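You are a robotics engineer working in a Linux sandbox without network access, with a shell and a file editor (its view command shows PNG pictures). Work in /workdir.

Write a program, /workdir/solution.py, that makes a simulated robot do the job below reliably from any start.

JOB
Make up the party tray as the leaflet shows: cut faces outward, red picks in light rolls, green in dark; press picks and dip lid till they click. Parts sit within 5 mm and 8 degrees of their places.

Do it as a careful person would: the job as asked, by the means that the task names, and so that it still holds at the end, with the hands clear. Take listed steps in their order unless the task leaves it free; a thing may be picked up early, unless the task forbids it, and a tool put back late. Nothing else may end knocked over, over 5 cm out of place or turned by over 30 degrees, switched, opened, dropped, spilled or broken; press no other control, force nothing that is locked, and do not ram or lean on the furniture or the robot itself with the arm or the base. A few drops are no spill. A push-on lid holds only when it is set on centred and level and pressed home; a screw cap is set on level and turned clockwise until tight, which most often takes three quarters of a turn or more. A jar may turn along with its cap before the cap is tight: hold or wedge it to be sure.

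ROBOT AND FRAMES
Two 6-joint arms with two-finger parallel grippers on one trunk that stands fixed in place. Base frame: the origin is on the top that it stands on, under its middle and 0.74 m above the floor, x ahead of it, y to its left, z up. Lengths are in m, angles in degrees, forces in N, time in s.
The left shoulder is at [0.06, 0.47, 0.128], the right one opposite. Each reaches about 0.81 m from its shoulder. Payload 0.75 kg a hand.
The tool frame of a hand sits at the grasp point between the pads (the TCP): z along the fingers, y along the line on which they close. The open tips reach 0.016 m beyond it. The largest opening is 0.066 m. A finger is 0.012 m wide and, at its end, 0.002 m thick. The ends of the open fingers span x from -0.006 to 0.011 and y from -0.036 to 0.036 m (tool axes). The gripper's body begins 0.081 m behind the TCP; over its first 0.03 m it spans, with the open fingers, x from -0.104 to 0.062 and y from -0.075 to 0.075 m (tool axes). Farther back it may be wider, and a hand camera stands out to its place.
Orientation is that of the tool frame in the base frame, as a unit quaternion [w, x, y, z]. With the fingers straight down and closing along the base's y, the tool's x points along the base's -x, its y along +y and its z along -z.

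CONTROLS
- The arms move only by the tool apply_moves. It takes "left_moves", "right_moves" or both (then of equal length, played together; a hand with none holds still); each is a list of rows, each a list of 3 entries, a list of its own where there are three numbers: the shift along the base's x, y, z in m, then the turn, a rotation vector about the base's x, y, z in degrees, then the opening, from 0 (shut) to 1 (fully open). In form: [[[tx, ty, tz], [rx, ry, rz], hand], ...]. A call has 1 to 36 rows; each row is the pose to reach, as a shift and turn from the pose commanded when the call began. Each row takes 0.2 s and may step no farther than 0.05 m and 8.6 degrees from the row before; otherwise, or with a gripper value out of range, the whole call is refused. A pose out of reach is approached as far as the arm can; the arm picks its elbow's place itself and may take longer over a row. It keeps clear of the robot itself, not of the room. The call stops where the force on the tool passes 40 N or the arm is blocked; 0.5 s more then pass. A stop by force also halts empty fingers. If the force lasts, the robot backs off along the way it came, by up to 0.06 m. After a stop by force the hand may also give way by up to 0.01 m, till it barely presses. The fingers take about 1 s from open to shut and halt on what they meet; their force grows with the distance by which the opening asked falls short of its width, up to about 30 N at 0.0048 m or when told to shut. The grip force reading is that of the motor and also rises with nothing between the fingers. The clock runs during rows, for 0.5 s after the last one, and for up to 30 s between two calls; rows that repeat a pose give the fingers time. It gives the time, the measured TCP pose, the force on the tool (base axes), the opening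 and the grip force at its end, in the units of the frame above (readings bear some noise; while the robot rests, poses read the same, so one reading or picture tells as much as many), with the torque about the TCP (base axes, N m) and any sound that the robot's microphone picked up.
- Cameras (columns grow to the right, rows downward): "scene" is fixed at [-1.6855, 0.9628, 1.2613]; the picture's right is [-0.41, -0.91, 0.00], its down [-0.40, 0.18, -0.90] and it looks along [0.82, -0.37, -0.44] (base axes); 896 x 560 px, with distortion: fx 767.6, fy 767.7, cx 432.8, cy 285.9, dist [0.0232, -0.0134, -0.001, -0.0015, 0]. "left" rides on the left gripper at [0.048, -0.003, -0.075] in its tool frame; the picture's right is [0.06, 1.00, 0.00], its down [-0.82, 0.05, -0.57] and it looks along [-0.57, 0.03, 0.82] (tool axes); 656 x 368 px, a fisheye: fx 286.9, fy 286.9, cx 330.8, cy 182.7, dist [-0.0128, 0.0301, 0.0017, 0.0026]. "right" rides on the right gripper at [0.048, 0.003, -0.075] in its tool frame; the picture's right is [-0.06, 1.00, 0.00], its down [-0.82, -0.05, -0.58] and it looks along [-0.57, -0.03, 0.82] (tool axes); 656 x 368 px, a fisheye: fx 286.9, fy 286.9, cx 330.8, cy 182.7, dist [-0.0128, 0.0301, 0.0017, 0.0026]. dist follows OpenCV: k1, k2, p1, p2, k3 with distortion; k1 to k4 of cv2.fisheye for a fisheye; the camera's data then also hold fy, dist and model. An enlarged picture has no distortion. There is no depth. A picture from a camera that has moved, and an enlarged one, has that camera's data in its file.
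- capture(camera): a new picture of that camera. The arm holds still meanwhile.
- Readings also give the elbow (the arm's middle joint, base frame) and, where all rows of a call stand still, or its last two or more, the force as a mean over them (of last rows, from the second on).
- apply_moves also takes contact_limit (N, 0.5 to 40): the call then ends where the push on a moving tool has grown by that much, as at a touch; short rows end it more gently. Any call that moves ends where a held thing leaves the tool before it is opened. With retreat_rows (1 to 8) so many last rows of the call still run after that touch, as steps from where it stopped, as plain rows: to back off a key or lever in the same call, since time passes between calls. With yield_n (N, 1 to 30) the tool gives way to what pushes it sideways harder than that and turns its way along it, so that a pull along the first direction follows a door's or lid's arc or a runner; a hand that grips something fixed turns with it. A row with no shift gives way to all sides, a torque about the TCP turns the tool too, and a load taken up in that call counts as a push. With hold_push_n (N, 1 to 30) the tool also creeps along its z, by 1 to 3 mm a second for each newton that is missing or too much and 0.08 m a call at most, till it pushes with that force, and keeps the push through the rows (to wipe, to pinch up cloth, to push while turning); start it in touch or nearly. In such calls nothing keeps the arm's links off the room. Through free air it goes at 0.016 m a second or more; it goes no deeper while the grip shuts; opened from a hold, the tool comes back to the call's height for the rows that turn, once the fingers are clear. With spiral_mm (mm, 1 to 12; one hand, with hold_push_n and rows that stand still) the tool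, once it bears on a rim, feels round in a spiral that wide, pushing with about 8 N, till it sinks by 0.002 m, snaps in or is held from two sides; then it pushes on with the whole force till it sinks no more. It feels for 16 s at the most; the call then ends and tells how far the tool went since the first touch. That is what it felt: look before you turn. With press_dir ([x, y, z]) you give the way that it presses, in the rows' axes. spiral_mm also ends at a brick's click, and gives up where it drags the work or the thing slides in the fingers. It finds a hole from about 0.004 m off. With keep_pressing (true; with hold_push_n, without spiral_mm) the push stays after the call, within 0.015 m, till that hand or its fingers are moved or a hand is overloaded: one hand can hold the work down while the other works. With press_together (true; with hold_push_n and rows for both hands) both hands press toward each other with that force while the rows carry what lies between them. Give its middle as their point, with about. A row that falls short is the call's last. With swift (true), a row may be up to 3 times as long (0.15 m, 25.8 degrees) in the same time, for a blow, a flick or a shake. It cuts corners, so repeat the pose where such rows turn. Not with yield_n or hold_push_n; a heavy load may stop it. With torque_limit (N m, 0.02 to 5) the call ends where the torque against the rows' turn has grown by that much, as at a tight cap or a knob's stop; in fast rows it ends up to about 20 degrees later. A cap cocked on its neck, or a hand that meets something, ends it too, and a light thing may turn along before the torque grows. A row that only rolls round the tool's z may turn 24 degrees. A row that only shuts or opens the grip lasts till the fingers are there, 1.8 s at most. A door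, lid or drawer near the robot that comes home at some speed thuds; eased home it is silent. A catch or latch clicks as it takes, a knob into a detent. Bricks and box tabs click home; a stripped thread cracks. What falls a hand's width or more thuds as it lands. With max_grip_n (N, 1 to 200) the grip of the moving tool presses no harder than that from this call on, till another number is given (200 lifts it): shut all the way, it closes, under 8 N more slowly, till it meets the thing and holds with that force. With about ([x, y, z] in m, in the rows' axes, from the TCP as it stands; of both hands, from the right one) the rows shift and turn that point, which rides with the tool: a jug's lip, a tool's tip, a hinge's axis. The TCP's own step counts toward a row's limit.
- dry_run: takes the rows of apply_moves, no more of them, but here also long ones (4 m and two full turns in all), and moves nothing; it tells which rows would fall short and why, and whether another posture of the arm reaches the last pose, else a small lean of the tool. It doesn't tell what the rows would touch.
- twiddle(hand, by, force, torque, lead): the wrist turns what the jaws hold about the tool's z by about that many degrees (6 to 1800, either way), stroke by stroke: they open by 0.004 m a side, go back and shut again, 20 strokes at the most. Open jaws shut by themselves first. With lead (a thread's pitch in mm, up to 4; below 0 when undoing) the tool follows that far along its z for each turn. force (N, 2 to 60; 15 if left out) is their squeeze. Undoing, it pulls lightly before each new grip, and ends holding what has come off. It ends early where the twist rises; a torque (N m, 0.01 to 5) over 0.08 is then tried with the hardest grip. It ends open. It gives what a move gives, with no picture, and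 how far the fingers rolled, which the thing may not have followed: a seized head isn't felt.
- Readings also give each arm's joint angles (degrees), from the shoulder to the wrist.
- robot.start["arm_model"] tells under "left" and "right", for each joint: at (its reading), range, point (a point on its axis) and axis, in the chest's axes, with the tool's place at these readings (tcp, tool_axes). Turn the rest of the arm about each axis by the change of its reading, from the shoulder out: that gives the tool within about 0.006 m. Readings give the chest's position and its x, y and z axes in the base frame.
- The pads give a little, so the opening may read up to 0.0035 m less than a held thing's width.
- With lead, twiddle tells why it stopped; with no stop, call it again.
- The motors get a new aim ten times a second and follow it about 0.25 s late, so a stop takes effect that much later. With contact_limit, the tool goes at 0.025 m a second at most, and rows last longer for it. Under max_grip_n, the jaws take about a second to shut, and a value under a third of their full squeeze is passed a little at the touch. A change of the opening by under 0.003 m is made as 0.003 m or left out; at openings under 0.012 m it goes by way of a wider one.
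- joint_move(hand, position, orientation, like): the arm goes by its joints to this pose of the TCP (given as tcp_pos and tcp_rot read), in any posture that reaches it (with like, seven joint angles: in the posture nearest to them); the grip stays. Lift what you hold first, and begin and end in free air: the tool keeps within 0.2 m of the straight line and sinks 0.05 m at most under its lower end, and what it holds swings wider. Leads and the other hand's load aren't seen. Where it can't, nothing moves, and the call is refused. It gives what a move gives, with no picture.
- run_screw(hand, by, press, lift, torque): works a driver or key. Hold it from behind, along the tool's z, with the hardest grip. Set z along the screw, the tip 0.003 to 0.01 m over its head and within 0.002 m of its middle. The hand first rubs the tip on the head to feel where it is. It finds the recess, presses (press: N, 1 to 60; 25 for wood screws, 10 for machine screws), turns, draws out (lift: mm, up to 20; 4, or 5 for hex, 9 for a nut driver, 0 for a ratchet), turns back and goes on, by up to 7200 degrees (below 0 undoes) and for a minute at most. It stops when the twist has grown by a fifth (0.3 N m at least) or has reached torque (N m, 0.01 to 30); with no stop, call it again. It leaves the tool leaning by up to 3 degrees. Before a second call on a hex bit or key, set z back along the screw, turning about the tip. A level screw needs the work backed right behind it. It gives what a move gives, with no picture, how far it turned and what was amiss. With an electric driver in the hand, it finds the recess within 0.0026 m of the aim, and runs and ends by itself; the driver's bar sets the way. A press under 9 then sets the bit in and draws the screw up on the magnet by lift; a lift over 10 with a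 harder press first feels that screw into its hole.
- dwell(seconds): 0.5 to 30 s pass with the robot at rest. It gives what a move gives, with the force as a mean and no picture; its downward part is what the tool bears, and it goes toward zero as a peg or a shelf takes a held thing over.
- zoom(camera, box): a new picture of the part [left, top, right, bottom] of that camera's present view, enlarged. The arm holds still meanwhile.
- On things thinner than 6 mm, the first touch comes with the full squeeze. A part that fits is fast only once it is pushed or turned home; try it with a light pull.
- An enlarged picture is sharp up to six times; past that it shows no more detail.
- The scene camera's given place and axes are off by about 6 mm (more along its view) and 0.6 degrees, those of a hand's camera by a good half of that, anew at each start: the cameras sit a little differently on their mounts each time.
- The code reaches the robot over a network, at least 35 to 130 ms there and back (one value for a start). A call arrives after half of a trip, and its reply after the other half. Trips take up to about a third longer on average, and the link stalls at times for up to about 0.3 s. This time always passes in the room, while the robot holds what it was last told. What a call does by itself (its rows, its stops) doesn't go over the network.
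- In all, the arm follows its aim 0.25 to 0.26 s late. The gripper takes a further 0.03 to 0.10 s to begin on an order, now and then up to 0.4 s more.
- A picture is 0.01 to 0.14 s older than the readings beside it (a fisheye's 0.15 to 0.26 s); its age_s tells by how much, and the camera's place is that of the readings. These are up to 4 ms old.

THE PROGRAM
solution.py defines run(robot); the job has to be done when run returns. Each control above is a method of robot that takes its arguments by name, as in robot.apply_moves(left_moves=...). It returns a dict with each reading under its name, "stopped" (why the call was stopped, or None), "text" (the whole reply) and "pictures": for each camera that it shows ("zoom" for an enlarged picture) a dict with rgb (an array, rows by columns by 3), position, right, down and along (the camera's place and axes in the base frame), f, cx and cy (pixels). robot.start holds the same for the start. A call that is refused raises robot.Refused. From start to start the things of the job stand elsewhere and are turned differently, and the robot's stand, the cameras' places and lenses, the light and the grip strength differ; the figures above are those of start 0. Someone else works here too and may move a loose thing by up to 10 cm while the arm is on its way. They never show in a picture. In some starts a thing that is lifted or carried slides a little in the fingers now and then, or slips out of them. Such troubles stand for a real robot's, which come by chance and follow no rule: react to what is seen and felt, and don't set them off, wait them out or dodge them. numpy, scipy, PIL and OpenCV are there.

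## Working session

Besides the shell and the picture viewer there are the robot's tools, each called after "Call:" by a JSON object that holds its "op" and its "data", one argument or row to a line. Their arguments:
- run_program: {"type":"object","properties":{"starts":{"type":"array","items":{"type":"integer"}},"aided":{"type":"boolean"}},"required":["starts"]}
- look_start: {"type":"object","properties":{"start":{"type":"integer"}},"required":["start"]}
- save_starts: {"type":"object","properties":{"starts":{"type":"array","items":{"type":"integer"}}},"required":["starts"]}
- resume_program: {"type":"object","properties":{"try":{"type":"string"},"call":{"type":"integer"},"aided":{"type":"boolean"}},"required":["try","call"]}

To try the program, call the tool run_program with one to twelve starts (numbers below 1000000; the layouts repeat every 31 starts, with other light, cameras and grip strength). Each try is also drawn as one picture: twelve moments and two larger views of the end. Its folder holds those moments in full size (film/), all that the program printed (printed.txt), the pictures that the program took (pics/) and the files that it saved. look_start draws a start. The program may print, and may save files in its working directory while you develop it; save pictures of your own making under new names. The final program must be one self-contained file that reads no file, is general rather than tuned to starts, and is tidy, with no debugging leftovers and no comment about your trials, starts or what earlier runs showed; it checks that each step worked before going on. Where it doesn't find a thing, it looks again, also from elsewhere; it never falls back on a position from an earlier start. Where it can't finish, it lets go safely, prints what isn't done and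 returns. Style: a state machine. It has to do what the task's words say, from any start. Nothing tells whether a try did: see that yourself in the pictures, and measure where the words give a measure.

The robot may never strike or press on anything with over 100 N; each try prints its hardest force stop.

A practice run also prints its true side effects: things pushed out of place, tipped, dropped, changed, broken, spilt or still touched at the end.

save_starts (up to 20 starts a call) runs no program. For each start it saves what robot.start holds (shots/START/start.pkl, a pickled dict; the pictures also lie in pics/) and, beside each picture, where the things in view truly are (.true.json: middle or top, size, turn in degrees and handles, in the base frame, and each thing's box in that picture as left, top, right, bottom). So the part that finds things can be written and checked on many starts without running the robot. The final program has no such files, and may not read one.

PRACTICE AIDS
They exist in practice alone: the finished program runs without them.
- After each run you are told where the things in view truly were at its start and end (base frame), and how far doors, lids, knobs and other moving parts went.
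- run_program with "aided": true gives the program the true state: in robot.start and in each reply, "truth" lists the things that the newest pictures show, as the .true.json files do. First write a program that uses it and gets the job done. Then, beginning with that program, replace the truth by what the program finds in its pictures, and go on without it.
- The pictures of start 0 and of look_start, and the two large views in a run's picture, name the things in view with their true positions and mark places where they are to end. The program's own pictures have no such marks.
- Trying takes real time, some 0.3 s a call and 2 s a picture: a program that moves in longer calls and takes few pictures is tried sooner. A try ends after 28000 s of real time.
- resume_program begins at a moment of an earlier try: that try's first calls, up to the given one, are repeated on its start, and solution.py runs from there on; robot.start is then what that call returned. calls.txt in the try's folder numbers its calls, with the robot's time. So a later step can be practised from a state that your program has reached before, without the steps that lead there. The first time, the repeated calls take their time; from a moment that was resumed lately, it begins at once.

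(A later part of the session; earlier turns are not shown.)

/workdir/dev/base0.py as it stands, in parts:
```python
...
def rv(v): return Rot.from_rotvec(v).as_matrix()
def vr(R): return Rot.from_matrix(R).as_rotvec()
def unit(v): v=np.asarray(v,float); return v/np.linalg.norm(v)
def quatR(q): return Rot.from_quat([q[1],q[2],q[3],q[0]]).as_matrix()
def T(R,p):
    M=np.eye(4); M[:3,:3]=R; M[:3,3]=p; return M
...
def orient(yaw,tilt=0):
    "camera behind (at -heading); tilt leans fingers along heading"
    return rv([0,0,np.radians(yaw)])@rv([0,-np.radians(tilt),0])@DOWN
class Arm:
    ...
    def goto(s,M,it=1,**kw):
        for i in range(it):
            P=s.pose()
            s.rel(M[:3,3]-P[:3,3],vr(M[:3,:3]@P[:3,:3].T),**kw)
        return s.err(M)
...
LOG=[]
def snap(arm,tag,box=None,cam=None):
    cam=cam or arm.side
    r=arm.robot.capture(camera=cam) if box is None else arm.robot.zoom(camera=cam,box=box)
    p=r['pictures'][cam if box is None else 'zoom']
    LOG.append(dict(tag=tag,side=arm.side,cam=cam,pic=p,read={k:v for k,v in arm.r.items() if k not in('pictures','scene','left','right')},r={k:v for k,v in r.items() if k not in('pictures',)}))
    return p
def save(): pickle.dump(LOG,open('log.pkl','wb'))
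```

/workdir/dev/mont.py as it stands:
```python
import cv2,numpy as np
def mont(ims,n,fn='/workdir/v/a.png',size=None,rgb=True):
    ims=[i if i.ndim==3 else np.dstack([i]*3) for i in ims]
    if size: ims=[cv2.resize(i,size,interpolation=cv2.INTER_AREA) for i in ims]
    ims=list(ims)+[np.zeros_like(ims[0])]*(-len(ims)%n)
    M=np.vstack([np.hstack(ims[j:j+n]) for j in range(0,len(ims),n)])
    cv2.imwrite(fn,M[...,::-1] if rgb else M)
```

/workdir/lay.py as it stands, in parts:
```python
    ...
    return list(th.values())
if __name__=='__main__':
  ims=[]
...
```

View /workdir/v/a.png

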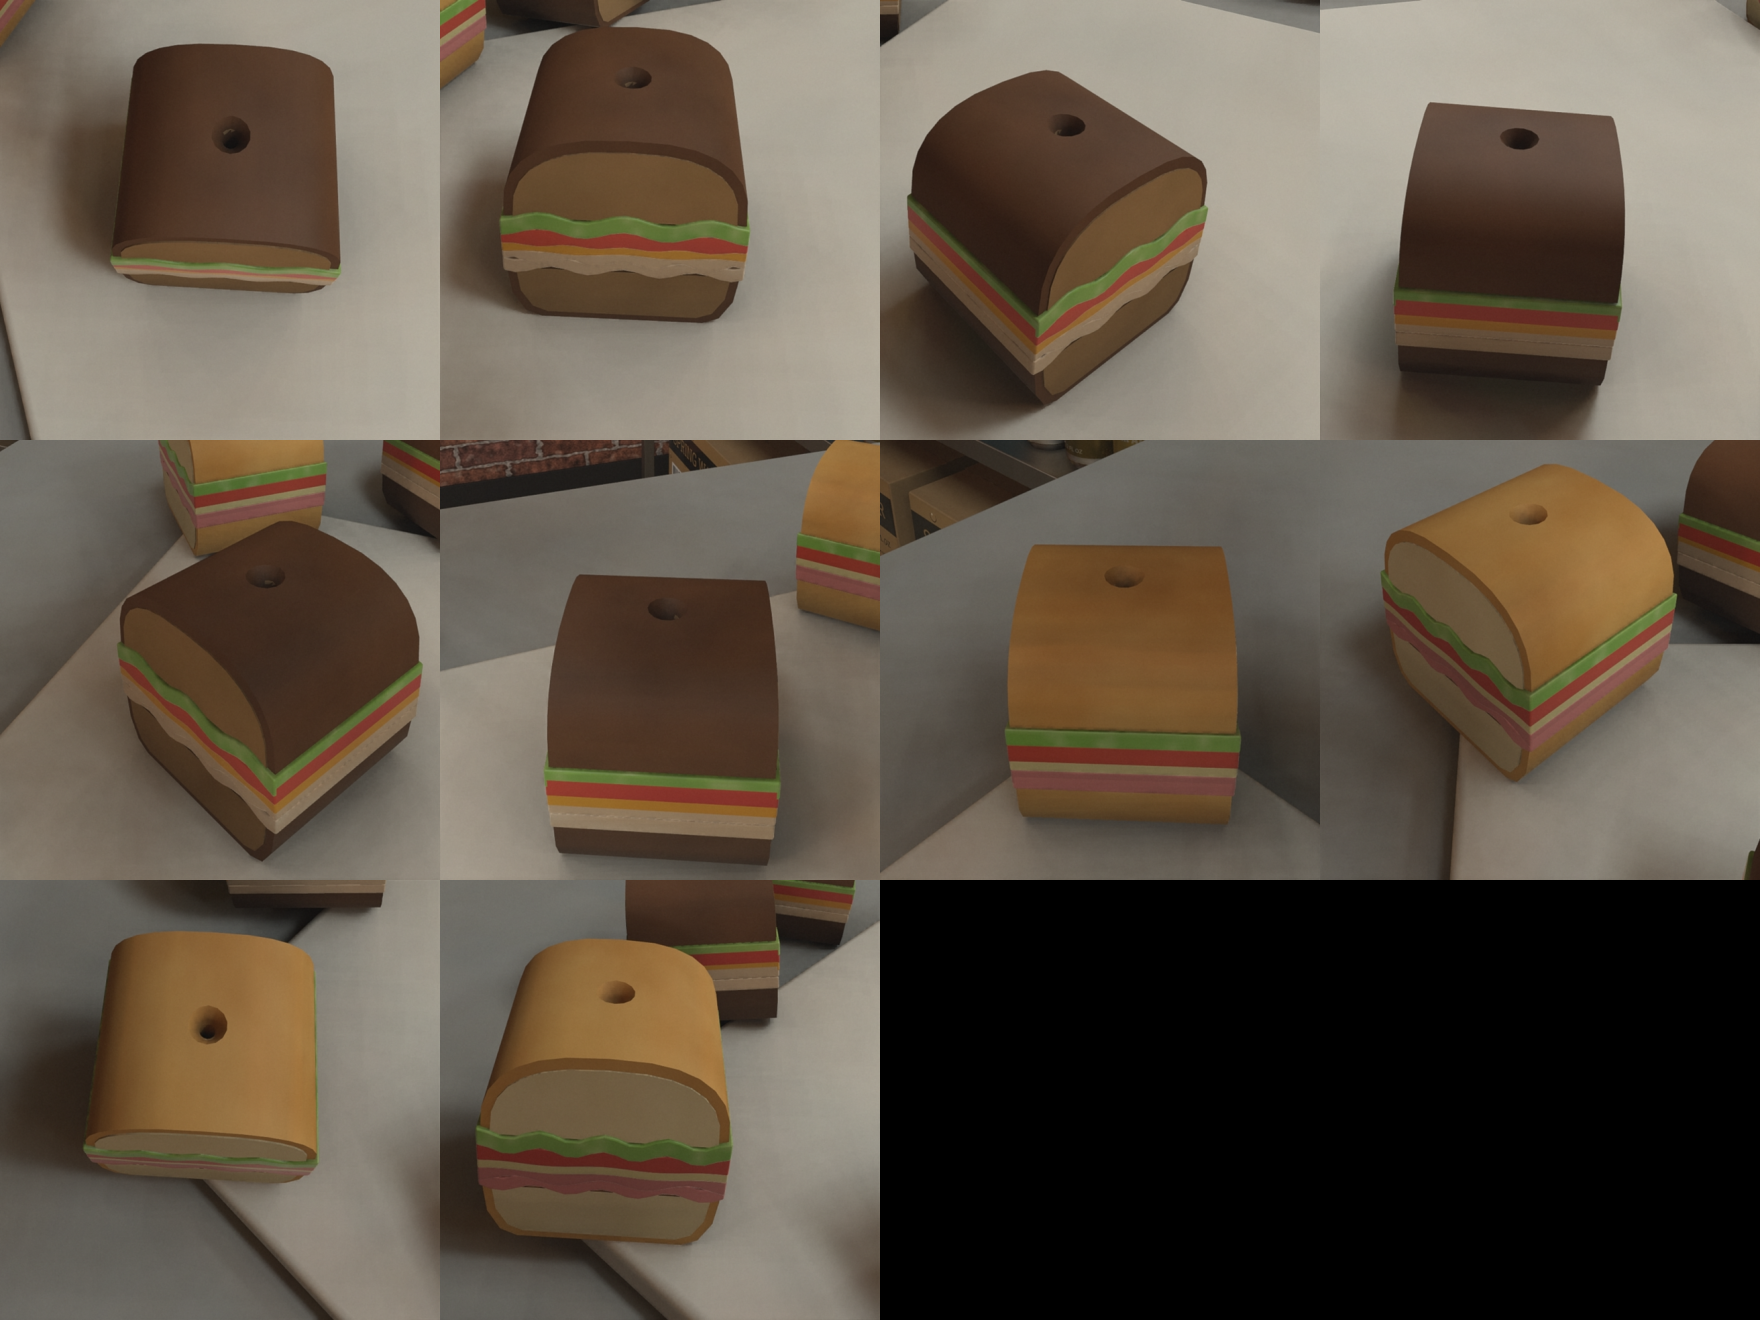

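View /workdir/v/b.png

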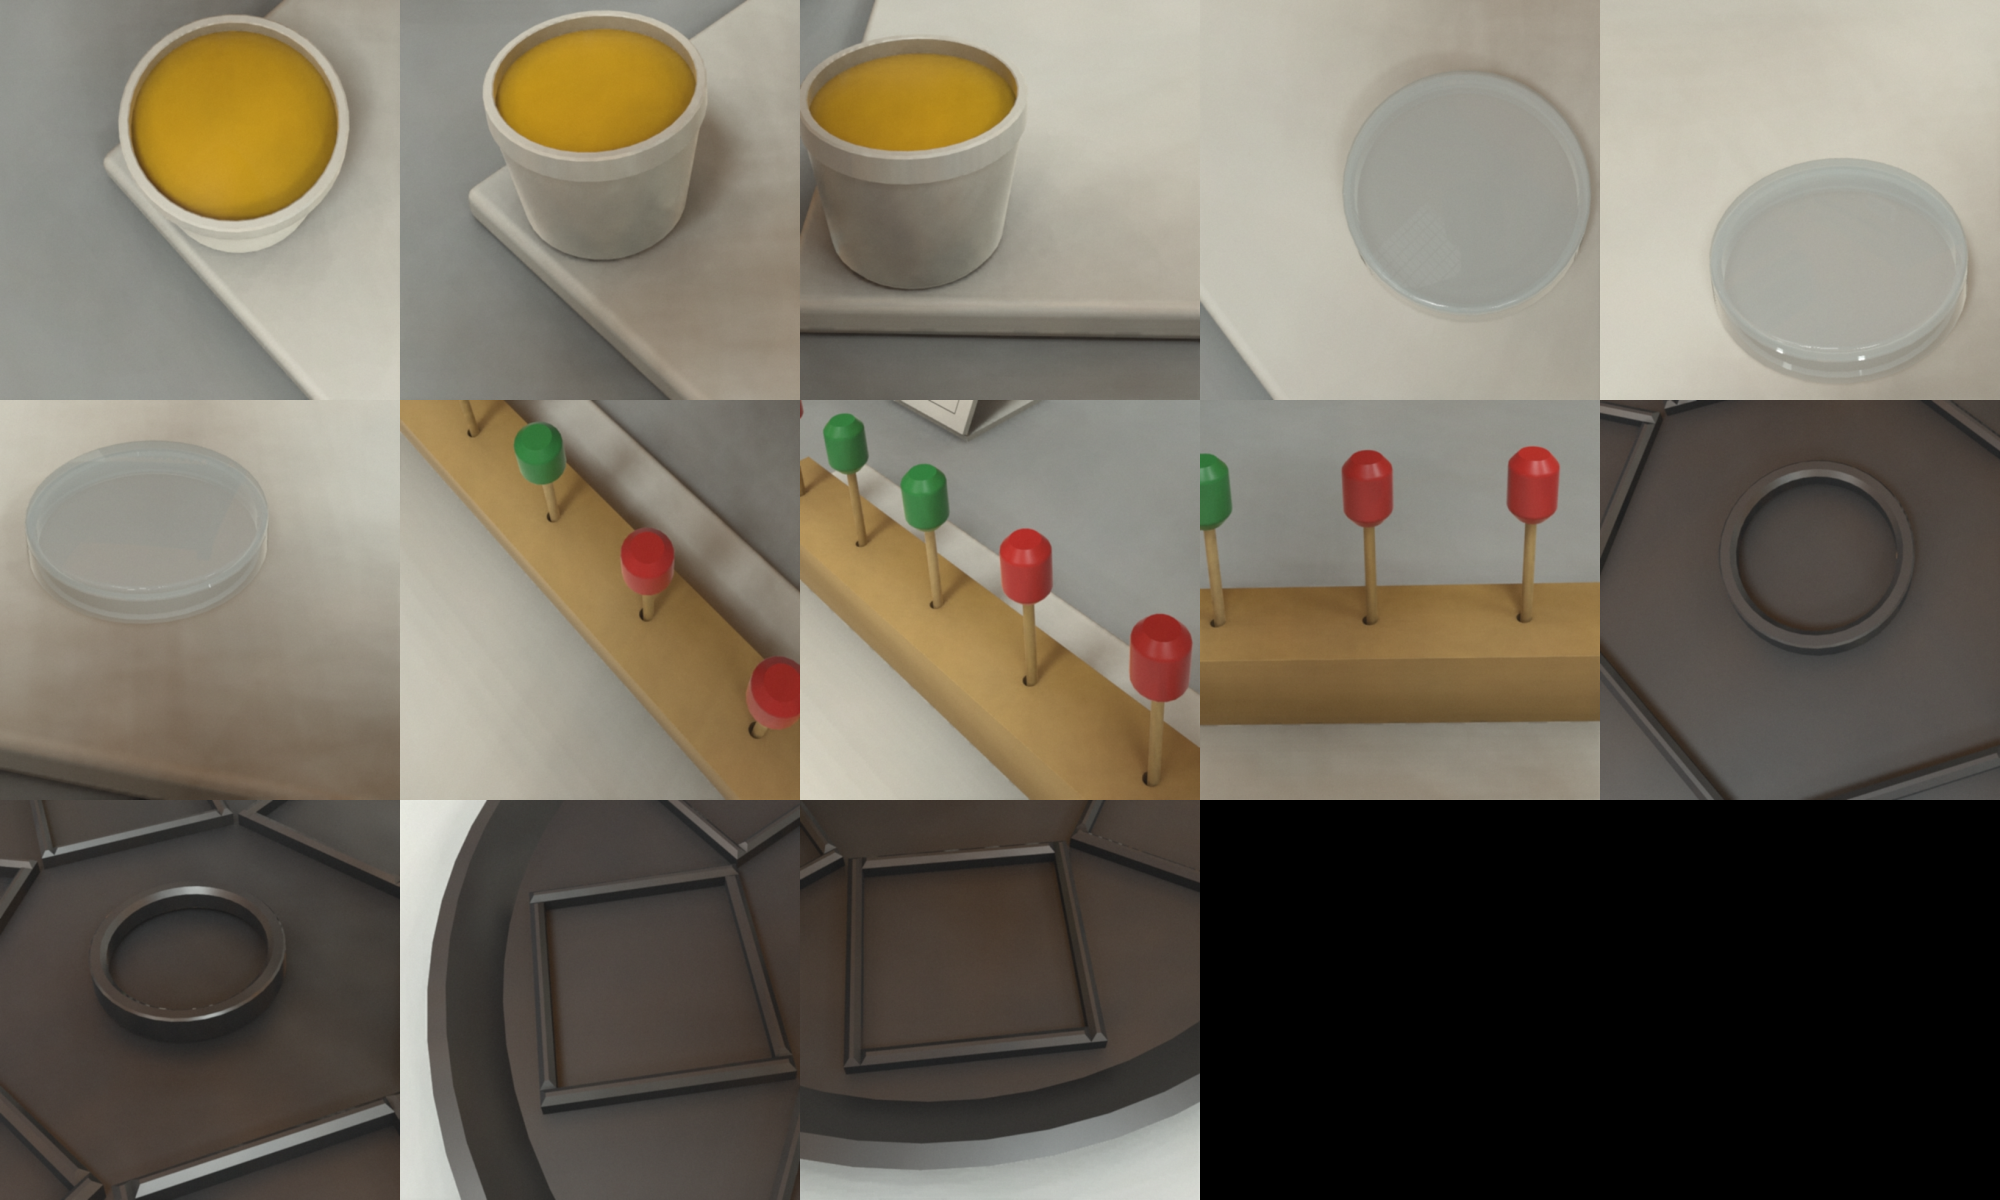

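```bash
cd /workdir; cat > dev/kin0.py <<'E'
def rx(a): c,s=np.cos(a),np.sin(a); return np.array([[1,0,0],[0,c,-s],[0,s,c]])
def ry(a): c,s=np.cos(a),np.sin(a); return np.array([[c,0,s],[0,1,0],[-s,0,c]])
def rz(a): c,s=np.cos(a),np.sin(a); return np.array([[c,-s,0],[s,c,0],[0,0,1]])
UP=np.array([.0596,0,.3]);FORE=.3;HAND=.1998
def sh(side): return np.array([.06,.47 if side=='left' else -.47,.128])
def fk(side,q,full=False):
    p=sh(side);R1=rz(q[0]);R=R1@ry(q[1]);e=p+R@UP;R3=R@ry(q[2]);w=e+R3[:,2]*FORE
    R4=R3@rz(q[3]);R5=R4@ry(q[4]);t=w+R5[:,2]*HAND;R6=R5@rz(q[5])
    if full: return T(R6,t),[p,p,e,w,w,w],[R1[:,2],R1[:,1],R1[:,1],R3[:,2],R4[:,1],R5[:,2]]
    return T(R6,t)
def ik(side,M):
    w=M[:3,3]-HAND*M[:3,2]-sh(side);q1=np.arctan2(w[1],w[0]);r=np.hypot(w[0],w[1]);d=np.linalg.norm(w);a=np.linalg.norm(UP);o=np.arctan2(UP[0],UP[2])
    c=(d*d-a*a-FORE**2)/(2*a*FORE)
    if abs(c)>1: return None
    b=np.arccos(c);q2=np.arctan2(r,w[2])-np.arctan2(FORE*np.sin(b),a+FORE*np.cos(b))-o;q3=b+o
    W=(rz(q1)@ry(q2+q3)).T@M[:3,:3]
    return np.array([q1,q2,q3,np.arctan2(W[1,2],W[0,2]),np.arccos(np.clip(W[2,2],-1,1)),np.arctan2(W[2,1],-W[2,0])])
def qread(side,r):
    s=-1 if side=='left' else 1;a=np.radians(r[side+'_joint angles'])
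    return np.array([s*a[0],a[1],a[3],s*a[4],a[5],s*a[6]])
def pread(side,r): return T(quatR(r[side+'_tcp_rot']),r[side+'_tcp_pos'])
E
cat > dev/e3.py <<'E'
def run(robot):
    rng=np.random.default_rng(1)
    tr=[t for t in robot.start['truth'] if 'platter' in t['name']][0]
    c=np.array(tr['centre'])
    L=Arm(robot,'left');R=Arm(robot,'right')
    R.goto(T(orient(0),[0.3,-0.45,0.25]))
    for A,B in((L,R),(R,L)):
        A.r=B.r
        s=sh(A.side);az=np.degrees(np.arctan2(c[1]-s[1],c[0]-s[0]))
        n=0
        while n<30:
            lean=rng.uniform(0,35);ld=az+rng.uniform(-70,70)
            if n%4==0: lean=rng.uniform(0,15);ld=rng.uniform(0,360)
            roll=az+rng.uniform(-1,1)*(140 if n>18 else 60)
            Rm=rv(np.radians(lean)*np.array([np.sin(np.radians(ld)),-np.cos(np.radians(ld)),0]))@orient(roll)
            a=np.radians(rng.uniform(5,25));b=np.radians(rng.uniform(-15,15));d=rng.uniform(.2,.36)
            ray=Rm@unit([-np.sin(a),np.sin(b),np.cos(a)])
            M=T(Rm,c-d*ray-Rm@np.array([.048,0,-.075]))
            q=ik(A.side,M)
            if q is None or M[2,3]<.13 or M[0,3]>.46 or M[0,3]<.2 or abs(q[5])>2.7 or q[4]>2.1 or q[4]<.4 or q[2]<.5 or abs(q[3])>1.2: continue
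            q0=qread(A.side,A.r)
            for k in (1,2):
                A.goto(fk(A.side,q0+(q-q0)*k/2))
            snap(A,'c',[150,0,510,200]); n+=1
        q0=qread(A.side,A.r);q=ik(A.side,T(orient(0),[0.3,np.sign(s[1])*0.45,0.25]))
        for k in (1,2): A.goto(fk(A.side,q0+(q-q0)*k/2))
    LOG.append(dict(tag='truth',truth=robot.start['truth']))
    save()
E
cat dev/base0.py dev/kin0.py dev/e3.py > solution.py; python3 - <<'E'
exec(open('/workdir/dev/base0.py').read());exec(open('/workdir/dev/kin0.py').read())
for l in pickle.load(open('/workdir/runs/006_start3/log.pkl','rb'))[::6]:
    s=l['side'];q=qread(s,l['read']);P=pread(s,l['read']);M=fk(s,q)
    p=l['pic'];C=T(np.array([p['right'],p['down'],p['along']]).T,p['position']);X=np.linalg.inv(P)@C
    print(s,((M-P)[:3,3]*1e3).round(1),np.degrees(vr(M[:3,:3]@P[:3,:3].T)).round(2),np.degrees(ik(s,P)-q).round(2),(X[:3,3]*1e3).round(1),np.degrees(vr(X[:3,:3])).round(2))
E
```

```text
left [-0.1  0.   0.3] [ 0.08  0.08 -0.07] [ 0.05 -0.03  0.09 -0.08 -0.14 -0.  ] [ 46.1  -2.9 -75. ] [-28.03 -26.2   83.64]
left [ 0.2 -0.5 -0. ] [ 0.02 -0.06  0.  ] [ 0.08  0.04 -0.05  0.03  0.09  0.04] [ 46.   -2.6 -75.2] [-28.11 -26.37  83.58]
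left [ 0.2 -0.2  0.4] [-0.04  0.06 -0.07] [-0.03 -0.01  0.11  0.14 -0.07 -0.22] [ 46.2  -2.6 -75.2] [-28.07 -26.33  83.66]
left [0.1 0.6 0.1] [ 0.11 -0.05  0.01] [-0.04  0.    0.03 -0.06  0.06 -0.04] [ 46.2  -2.5 -75.7] [-28.21 -26.32  83.71]
right [ 0.2 -0.   0.2] [-0.02  0.06  0.1 ] [ 0.07  0.07 -0.01 -0.03  0.05  0.19] [ 47.2   3.6 -74.3] [-26.86 -28.46  90.23]
right [-0.1  0.1  0.3] [-0.08  0.04  0.05] [ 0.06 -0.07  0.09 -0.06 -0.01  0.15] [ 47.5   3.5 -74.4] [-26.81 -28.54  90.23]
right [-0.1  0.1  0.2] [0.01 0.06 0.08] [ 0.03  0.02  0.04 -0.17 -0.03  0.23] [ 47.5   3.6 -74.3] [-26.86 -28.33  90.28]
right [-0.1  0.3 -0.4] [-0.07 -0.    0.05] [-0.04 -0.11  0.11  0.04 -0.06 -0.  ] [ 47.3   3.7 -74.1] [-26.7  -28.45  90.06]
```

Call:
{"op": "run_program", "data": {
  "starts": [3,1],
  "aided": true
}}

```text
start 3: the program ran to its end; ended at 203 s after 185 calls; force stops 0; side effects: none; picture: runs/007_start3/film.png
truly, at the start (base frame, m): party platter middle [0.373, 0.026, 0.008], turned -86.0 degrees; ham hoagie portion middle [0.253, 0.515, 0.035], turned -163.0 degrees; turkey hoagie portion middle [0.369, 0.432, 0.038], turned -113.0 degrees; ham hoagie portion middle [0.476, 0.487, 0.038], turned 43.0 degrees; turkey hoagie portion middle [0.517, 0.401, 0.034], turned 131.0 degrees; ham hoagie portion middle [0.143, 0.296, 0.028], turned 74.0 degrees; turkey hoagie portion middle [0.534, 0.313, 0.028], turned -56.0 degrees; honey mustard dip middle [0.211, -0.18, 0.03], turned 39.0 degrees; bead pick middle [0.463, -0.189, 0.046], turned -91.0 degrees; bead pick middle [0.462, -0.231, 0.046], turned -91.0 degrees; bead pick middle [0.461, -0.315, 0.046], turned -91.0 degrees; bead pick middle [0.462, -0.273, 0.046], turned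 -91.0 degrees; bead pick middle [0.461, -0.357, 0.046], turned -91.0 degrees; bead pick middle [0.461, -0.399, 0.046], turned -91.0 degrees; dip lid middle [0.248, -0.357, 0.015], turned 59.0 degrees; cutting board middle [0.346, -0.292, 0.016], turned -91.0 degrees
truly, at the end (base frame, m): party platter middle [0.373, 0.026, 0.008], turned -86.0 degrees; ham hoagie portion middle [0.253, 0.515, 0.035], turned -163.0 degrees; turkey hoagie portion middle [0.369, 0.432, 0.038], turned -113.0 degrees; ham hoagie portion middle [0.476, 0.487, 0.038], turned 43.0 degrees; turkey hoagie portion middle [0.517, 0.401, 0.034], turned 131.0 degrees; ham hoagie portion middle [0.143, 0.296, 0.028], turned 74.0 degrees; turkey hoagie portion middle [0.534, 0.313, 0.028], turned -56.0 degrees; honey mustard dip middle [0.211, -0.18, 0.03], turned 39.0 degrees; bead pick middle [0.463, -0.189, 0.046], turned -91.0 degrees; bead pick middle [0.462, -0.231, 0.046], turned -91.0 degrees; bead pick middle [0.461, -0.315, 0.046], turned -91.0 degrees; bead pick middle [0.462, -0.273, 0.046], turned -91.0 degrees; bead pick middle [0.461, -0.357, 0.046], turned -91.0 degrees; bead pick middle [0.461, -0.399, 0.046], turned -91.0 degrees; dip lid middle [0.248, -0.357, 0.015], turned 59.0 degrees; cutting board middle [0.334, 0.362, 0.005], turned -89.0 degrees

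start 1: the program ran to its end; ended at 215 s after 185 calls; force stops 0; side effects: none; picture: runs/007_start1/film.png
truly, at the start (base frame, m): party platter middle [0.39, -0.01, 0.008], turned -90.0 degrees; ham hoagie portion middle [0.445, 0.201, 0.038], turned -34.0 degrees; turkey hoagie portion middle [0.162, 0.182, 0.028], turned 54.0 degrees; ham hoagie portion middle [0.292, 0.49, 0.034], turned -59.0 degrees; turkey hoagie portion middle [0.273, 0.224, 0.038], turned -49.0 degrees; ham hoagie portion middle [0.423, 0.369, 0.038], turned -170.0 degrees; turkey hoagie portion middle [0.172, 0.262, 0.033], turned 32.0 degrees; honey mustard dip middle [0.58, -0.435, 0.02], turned 101.0 degrees; bead pick middle [0.477, -0.216, 0.046], turned -89.0 degrees; bead pick middle [0.478, -0.258, 0.046], turned -89.0 degrees; bead pick middle [0.479, -0.342, 0.046], turned -89.0 degrees; bead pick middle [0.478, -0.3, 0.046], turned -89.0 degrees; bead pick middle [0.48, -0.384, 0.046], turned -89.0 degrees; bead pick middle [0.48, -0.426, 0.046], turned -89.0 degrees; dip lid middle [0.292, -0.465, 0.015], turned 36.0 degrees; cutting board middle [0.365, 0.319, 0.005], turned -93.0 degrees
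truly, at the end (base frame, m): party platter middle [0.39, -0.01, 0.008], turned -90.0 degrees; ham hoagie portion middle [0.445, 0.201, 0.038], turned -34.0 degrees; turkey hoagie portion middle [0.162, 0.182, 0.028], turned 54.0 degrees; ham hoagie portion middle [0.292, 0.49, 0.034], turned -59.0 degrees; turkey hoagie portion middle [0.273, 0.224, 0.038], turned -49.0 degrees; ham hoagie portion middle [0.423, 0.369, 0.038], turned -170.0 degrees; turkey hoagie portion middle [0.172, 0.262, 0.033], turned 32.0 degrees; honey mustard dip middle [0.58, -0.435, 0.02], turned 101.0 degrees; bead pick middle [0.477, -0.216, 0.046], turned -89.0 degrees; bead pick middle [0.478, -0.258, 0.046], turned -89.0 degrees; bead pick middle [0.479, -0.342, 0.046], turned -89.0 degrees; bead pick middle [0.478, -0.3, 0.046], turned -89.0 degrees; bead pick middle [0.48, -0.384, 0.046], turned -89.0 degrees; bead pick middle [0.48, -0.426, 0.046], turned -89.0 degrees; dip lid middle [0.292, -0.465, 0.015], turned 36.0 degrees; cutting board middle [0.365, 0.319, 0.005], turned -93.0 degrees
```

```bash
cd /workdir/dev; cat > common.py <<'E'
exec(open('/workdir/dev/base0.py').read());exec(open('/workdir/dev/kin0.py').read())
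from mont import mont
from scipy.optimize import least_squares
np.set_printoptions(suppress=True,linewidth=170,precision=3)
def camT(p): return T(np.array([p['right'],p['down'],p['along']]).T,p['position'])
def proj(p,C,X):
    Y=(np.asarray(X)-C[:3,3])@C[:3,:3]
    if p.get('model')=='fisheye':
        r=np.hypot(Y[...,0],Y[...,1])+1e-12;th=np.arctan2(r,Y[...,2]);k=p['dist'];td=th*(1+k[0]*th**2+k[1]*th**4+k[2]*th**6+k[3]*th**8)
        return Y[...,:2]*(p['f']*td/r)[...,None]+[p['cx'],p['cy']]
    return Y[...,:2]/np.maximum(Y[...,2:],1e-6)*p['f']+[p['cx'],p['cy']]
def samp(im,uv):
    uv=np.asarray(uv,np.float32);s=uv.shape[:-1];u=uv.reshape(-1,uv.shape[-2],2)
    return cv2.remap(im,u[...,0],u[...,1],cv2.INTER_LINEAR,borderMode=cv2.BORDER_REPLICATE).reshape(s+im.shape[2:])
def rect(p,C,O,half,res,z=0):
    g=np.arange(-half,half,res)+res/2;X=np.stack([*np.meshgrid(g,-g),np.full((len(g),len(g)),z)],-1)
    return samp(p['rgb'],proj(p,C,X@O[:3,:3].T+O[:3,3]))
def dT(x): return T(rv(x[3:6]),x[:3])
E
python3 - <<'E'
exec(open('common.py').read())
L=pickle.load(open('../runs/007_start3/log.pkl','rb'))
O=T(rz(np.radians(4)),[.373,.026,0])
ims=[]
for l in L[:60:5]:
    ims.append(l['pic']['rgb'])
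print(l['pic']['f'],l['pic']['cx'],l['pic']['cy'])
mont(ims,4,size=(400,400))
E
```

```text
382.5 329.8 481.2
```

View /workdir/v/a.png

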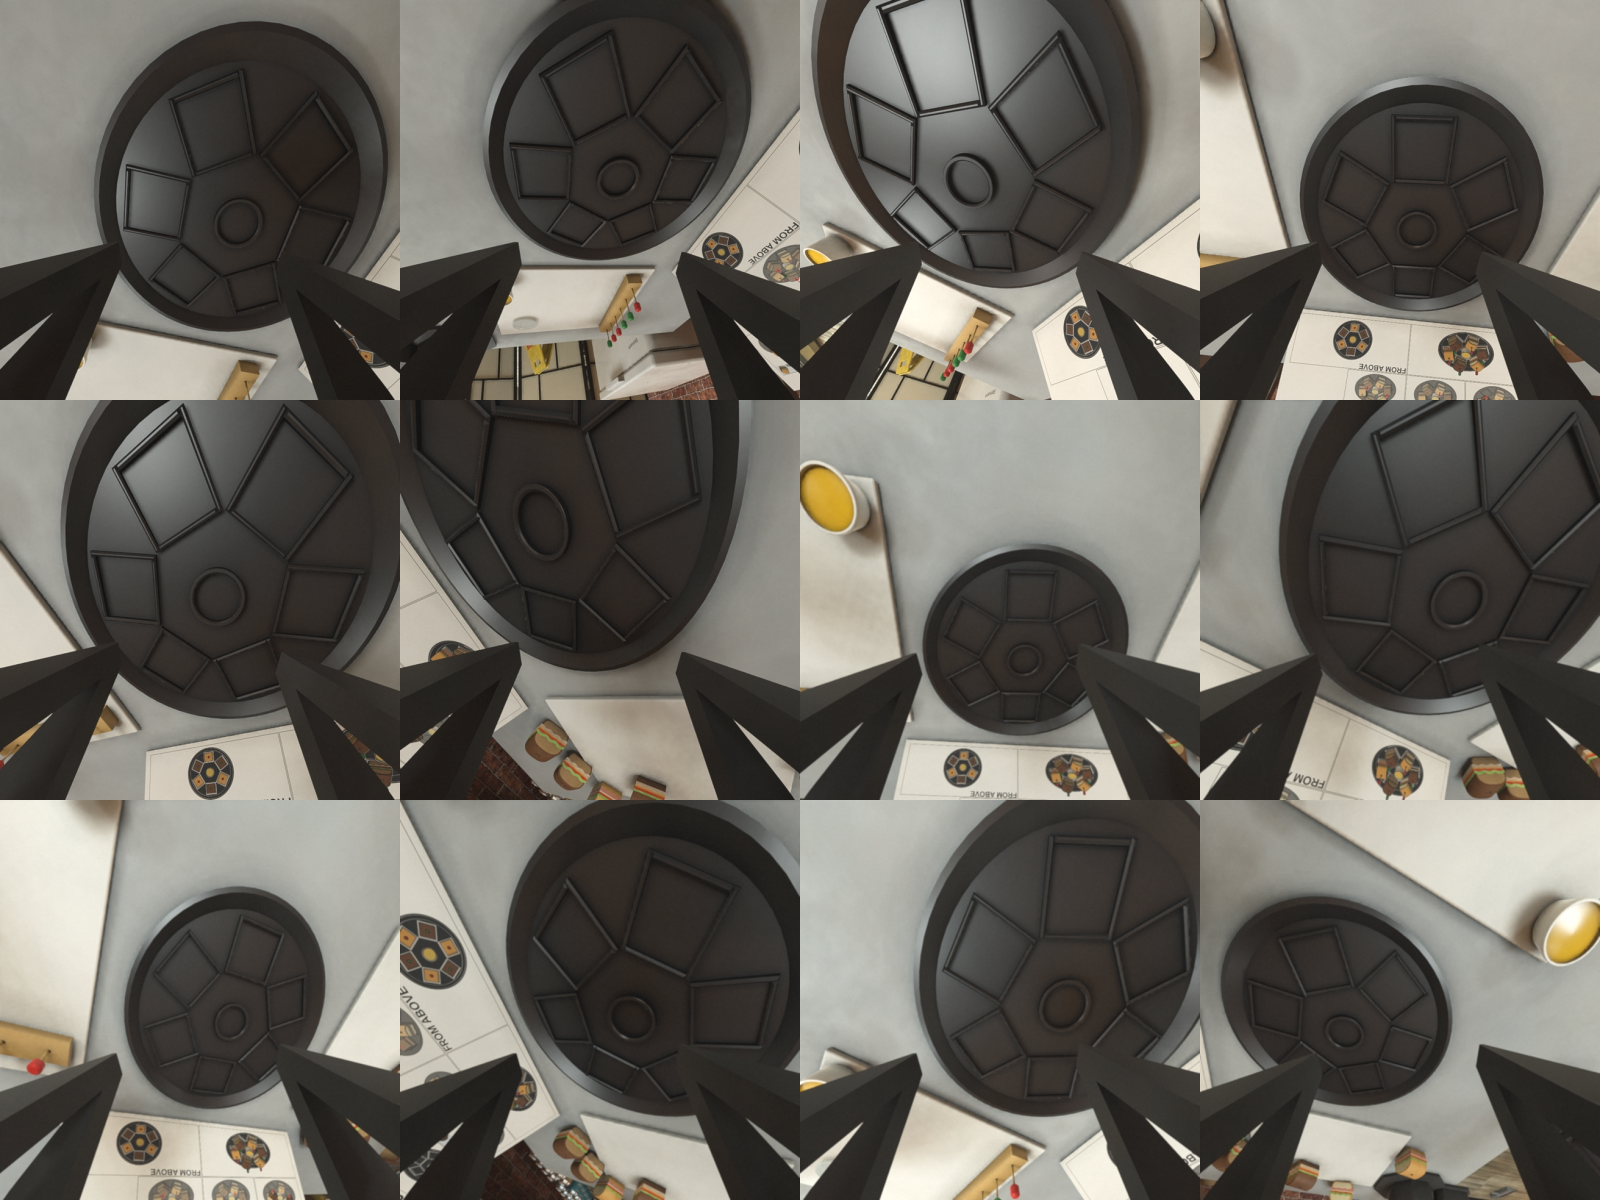

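```bash
cd /workdir/dev; cat >> common.py <<'E'
def edge_search(g,uv,nrm,rng,pol=0,step=.5):
    "g float image; returns offsets along the normal and strengths"
    t=np.arange(-rng-1,rng+1.01,step);S=samp(g,uv[:,None]+t[None,:,None]*nrm[:,None])
    D=S[:,2:]-S[:,:-2];t=t[1:-1]
    D=np.linalg.norm(D,axis=2) if D.ndim==3 else (np.abs(D) if pol==0 else D*pol)
    i=np.clip(D[:,1:-1].argmax(1)+1,1,len(t)-2);k=np.arange(len(uv));a,b,c=D[k,i-1],D[k,i],D[k,i+1]
    return t[i]+step*np.clip(.5*(a-c)/np.minimum(a-2*b+c,-1e-9),-1,1),b
def circle(r,z,n=120):
    a=np.arange(n)*2*np.pi/n;return np.c_[r*np.cos(a),r*np.sin(a),np.full(n,z)],np.c_[np.cos(a),np.sin(a),np.zeros(n)]
def normals(p,C,X,N,Tn):
    uv=proj(p,C,X);t=proj(p,C,X+1e-4*Tn)-uv;n=np.c_[t[:,1],-t[:,0]];n/=np.linalg.norm(n,axis=1)[:,None]
    o=proj(p,C,X+1e-4*N)-uv;return uv,n*np.sign((n*o).sum(1))[:,None]
E
python3 - <<'E'
exec(open('common.py').read())
import json
p=json.load(open('../runs/003_start2/pics/007_zoom.json'));p={k:np.array(v) if isinstance(v,list) else v for k,v in p.items()};p['rgb']=cv2.imread('../runs/003_start2/pics/007_zoom.png')[...,::-1].copy()
C=camT(p);O=T(np.eye(3),[.39,-.06,0])
g=cv2.GaussianBlur(p['rgb'].astype(np.float32).mean(2),(0,0),1)
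X,N=circle(.146,.015);Tn=np.cross([0,0,1],N)
for rng in (25,10,4):
    Cl=np.linalg.inv(O)@C
    uv,n=normals(p,Cl,X,N,Tn);d,s=edge_search(g,uv,n,rng,1);tg=uv+d[:,None]*n
    r=least_squares(lambda x:((proj(p,Cl,X+x)-tg)*n).sum(1),np.zeros(3),loss='cauchy',f_scale=.5,x_scale=1e-3);O[:3,3]+=r.x;print(r.x,np.median(abs(r.fun)))
im=rect(p,C,O,.15,.0002,.006).astype(np.float32);im=(255*np.clip(im/110,0,1)**.8).astype(np.uint8)
for k in range(-15,16):
    cv2.line(im,(750+50*k,740),(750+50*k,760),(255,255,0));cv2.line(im,(740,750+50*k),(760,750+50*k),(255,255,0))
mont([im],1)
E
```

```text
[ 0.007 -0.001 -0.013] 5.10942990420128
[ 0.002 -0.    -0.003] 0.9990841895011715
[ 0.     0.    -0.001] 0.7233723289092142
```

View /workdir/v/a.png

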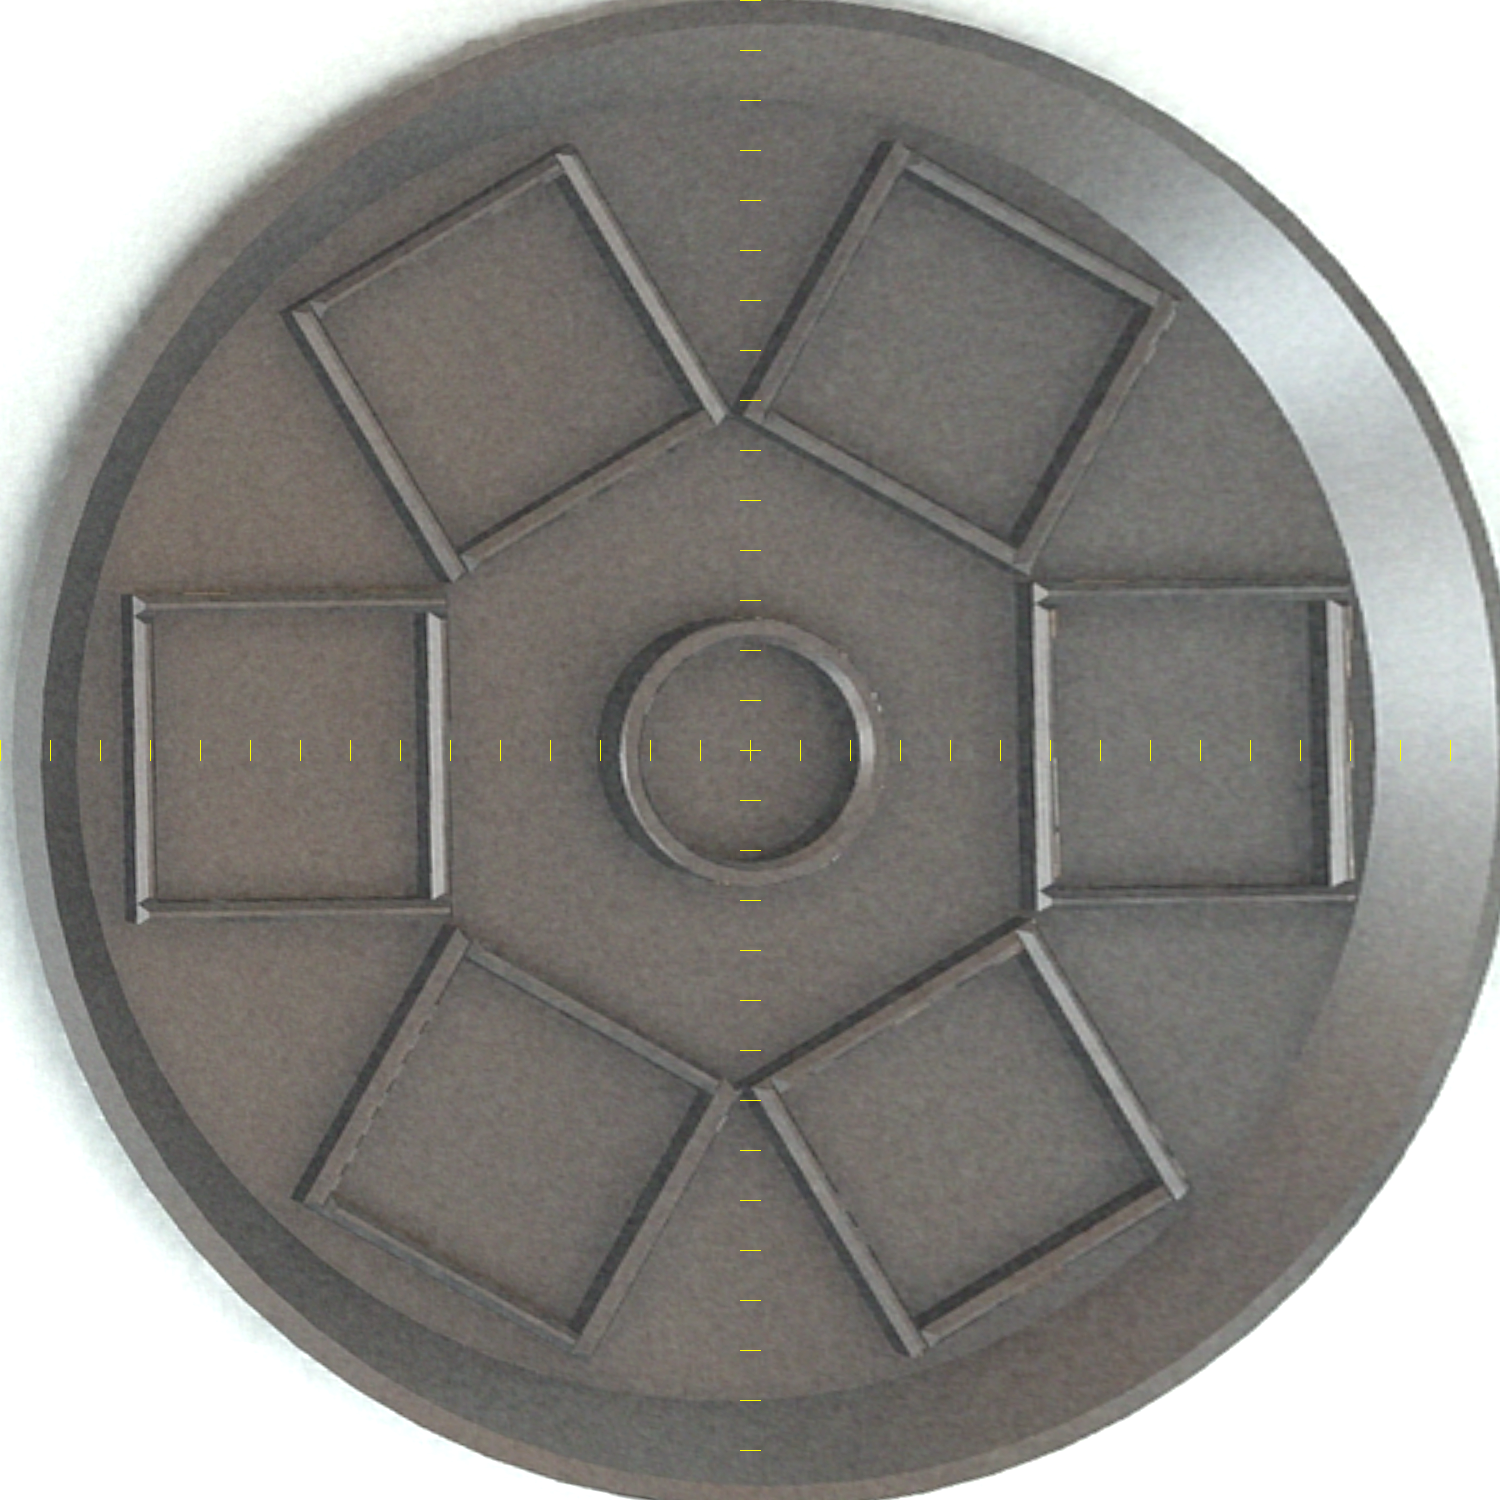

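```bash
cd /workdir/dev; cat > plat.py <<'E'
exec(open('/workdir/dev/common.py').read())
PAR=np.array([.015,.088,.0288,.0302,.006,.0235,.008])
def ridges(par,n=9):
    zr,rc,a,b,z,rr,zz=par;X=[];N=[]
    t=np.linspace(-.75,.75,n);o=np.ones(n)
    for k in range(6):
        R=rz(k*np.pi/3)
        for s in(-1,1):
            X+=[np.c_[rc+s*a*o,b*t,z*o]@R.T,np.c_[rc+a*t,s*b*o,z*o]@R.T];N+=[np.outer(o,R[:,0]),np.outer(o,R[:,1])]
    c,cn=circle(rr,zz,36)
    return np.vstack(X+[c]),np.vstack(N+[cn])
def free(p,uv):
    x=(uv[:,0]-p['cx'])/p['f'];y=(uv[:,1]-p['cy'])/p['f']
    return (uv>4).all(1)&(uv<651).all(1)&~((y>-.27+.3*(abs(x)-.3))&(abs(x)>.24+.25*np.maximum(y+.1,0)))
def fit(p,C,par=PAR):
    g=cv2.GaussianBlur(np.log(p['rgb'].astype(np.float32).mean(2)+8),(0,0),.8)
    X,N=circle(.146,par[0]);Tn=np.cross([0,0,1],N)
    Xr,Nr=ridges(par);Tr=np.cross([0,0,1],Nr)
    C0=C.copy();x=np.zeros(6)
    pose=lambda x:T(rv(x[3:])@C0[:3,:3],C0[:3,3]+x[:3])
    for it,(rng,rr) in enumerate([(45,0),(20,0),(8,0),(4,.010),(3,.007),(2,.005),(2,.005),(2,.005)]):
        C=pose(x)
        uv,n=normals(p,C,X,N,Tn);d,s=edge_search(g,uv,n,rng,1);tg=uv+d[:,None]*n
        v=C[:3,3]-X;ok=free(p,uv)&free(p,tg)&(s>.1)&((v*N).sum(1)<.8*v[:,2])
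        obs=[(np.where(ok)[0],tg[ok],n[ok])]
        if rr:
            t=np.linspace(-rr,rr,41);along=np.linspace(-.002,.002,5)
            P=Xr[:,None,None]+t[None,None,:,None]*Nr[:,None,None]+along[None,:,None,None]*Tr[:,None,None]
            S=samp(g,proj(p,C,P)).mean(1);E=np.abs(np.gradient(S,axis=1));E=np.maximum(E-np.median(E,1)[:,None]*.5,0)**1.0*np.cos(t/rr*np.pi/2)**.5
            E=np.nan_to_num(E);c=(E*t).sum(1)/(E.sum(1)+1e-9)
            uv,n=normals(p,C,Xr,Nr,Tr);tg=proj(p,C,Xr+c[:,None]*Nr);ok=free(p,uv)
            obs.append((np.where(ok)[0],tg[ok],n[ok]))
        def res(x):
            C=pose(x);r=[((proj(p,C,Y[i])-tg)*n).sum(1)*w for (i,tg,n),Y,w in zip(obs,(X,Xr),(1,.4))]
            return np.r_[np.concatenate(r),x[:3]/(.01 if it<4 else .1),x[3:]/(.07 if it<4 else 1)]
        r=least_squares(res,x,loss='cauchy',f_scale=max(.3,rng/10),x_scale=[1e-3]*3+[5e-3]*3);x=r.x
    k=len(obs[0][0])
    return pose(x),obs,(k,np.std(r.fun[:k]),np.std(r.fun[k:-6])/.4)
if __name__=='__main__':
    out={}
    for run,O in (('007_start3',T(rz(np.radians(4)),[.373,.026,0])),('007_start1',T(rz(0),[.39,-.01,0]))):
        L=pickle.load(open(f'../runs/{run}/log.pkl','rb'))[:-1]
        out[run]=[(l,*fit(l['pic'],np.linalg.inv(O)@camT(l['pic'])),O) for l in L]
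        for l,C,obs,st,O in out[run][::4]:
            Cw=O@C;C0=camT(l['pic']);print(l['side'][0],np.round(st,2),((Cw-C0)[:3,3]*1e3).round(1),np.degrees(vr(Cw[:3,:3]@C0[:3,:3].T)).round(2))
    pickle.dump(out,open('pf.pkl','wb'))
E
time python3 plat.py 2>&1 | grep -v -i warn
```

```text
  ret = _var(a, axis=axis, dtype=dtype, out=out, ddof=ddof,
  arrmean = um.true_divide(arrmean, div, out=arrmean,
  ret = ret.dtype.type(ret / rcount)
l [89.    0.46  0.8 ] [4.6 2.  0.8] [4.51 0.98 0.62]
l [94.    0.75  0.65] [ 5.1 -1.3 -5.5] [5.07 1.51 0.84]
l [51.    1.15  1.3 ] [9.8 4.3 0.7] [3.41 2.11 0.34]
l [71.    0.86  1.18] [ 7.3  7.7 -0.8] [ 2.67  2.04 -0.49]
l [58.    1.15  1.22] [11.3  0.5  5.9] [4.26 2.56 0.52]
l [56.    0.92  1.09] [9.1 7.3 0.6] [ 3.2   2.1  -1.35]
l [75.    0.93  0.51] [ 9.1 -0.9  2.4] [ 4.17  1.16 -0.6 ]
l [75.    0.41  0.57] [-0.6  4.  -2.4] [ 3.07 -0.32  1.26]
r [64.    0.31  1.23] [  6.9 -12.4   2.3] [-0.32  5.15  0.83]
r [61.    0.17  0.93] [  7.5 -11.    2.6] [0.12 4.76 1.88]
r [81.    1.09  0.4 ] [ 0.5 -5.3  5.6] [1.37 2.58 2.09]
r [75.    0.21  0.73] [  7.9 -10.5   3.3] [0.2  5.14 0.59]
r [71.    0.17  0.89] [ 9.  -9.6  0.6] [-0.72  3.84  0.07]
r [74.    0.92  0.95] [ 4.2 -8.2  8.3] [2.23 2.46 3.14]
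r [79.    0.2   0.82] [  4.2 -10.3   3.7] [0.86 3.47 2.4 ]
l [67.    0.44  1.21] [0.5 5.9 3.5] [ 0.53  1.87 -1.21]
l [74.    0.82  0.89] [ 5.6  2.4 11.4] [-0.01  3.07 -1.87]
l [71.    1.15  0.52] [ 5.5  1.4 10.4] [ 0.33  2.96 -1.74]
l [58.    0.99  0.61] [-2.1  2.2  4.8] [ 0.28  1.75 -1.52]
l [80.    1.17  0.61] [6.2 3.7 9.7] [ 0.54  2.95 -1.84]
l [50.    1.06  1.78] [120.2 -18.8  34.3] [ 0.17 22.72  0.24]
l [33.    0.52  3.47] [-40.6 -18.8 -18.9] [ 5.35 -6.32 -2.01]
l [75.    0.22  0.92] [4.2 2.9 6. ] [ 0.13  2.61 -1.46]
r [63.    0.16  1.06] [-3.1  3.6  2.5] [-1.48 -2.59  0.16]
r [88.    0.45  0.72] [-2.1  0.9  3.1] [-1.43 -2.59  0.46]
r [68.    0.42  0.55] [-3.6 -1.   5.1] [-3.57 -0.79  0.35]
r [95.    0.18  0.78] [-3.4  1.7  5.5] [-2.11 -1.69 -0.23]
r [102.     0.59   0.75] [-3.3  1.   3.6] [-1.4  -2.16  0.15]
r [84.    0.62  0.71] [-4.8  0.9 10.2] [-2.71 -2.17 -1.47]
r [51.    1.16  1.47] [-2.1  4.3 11.7] [-4.07 -1.97 -0.25]
real	0m10.910s
user	0m10.516s
sys	0m0.551s
```

```bash
cd /workdir/dev; python3 - <<'E' 2>&1 | grep -v -i warn
exec(open('plat.py').read().split("if __name__")[0])
out=pickle.load(open('pf.pkl','rb'))
ims=[]
for l,C,obs,st,O in [out['007_start3'][i] for i in (8,16,40)]+[out['007_start1'][8]]:
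    p=l['pic'];im=cv2.resize((255*(p['rgb']/255.)**.6).astype(np.uint8),None,fx=1.4,fy=1.4,interpolation=cv2.INTER_CUBIC)
    for (i,tg,n),col in zip(obs,((255,0,0),(0,255,0))):
        for t in tg: cv2.circle(im,tuple(((t+.5)*1.4-.5).round().astype(int)),1,col,-1)
    ims.append(im)
mont(ims,2)
E
```

```text
(no output)
```

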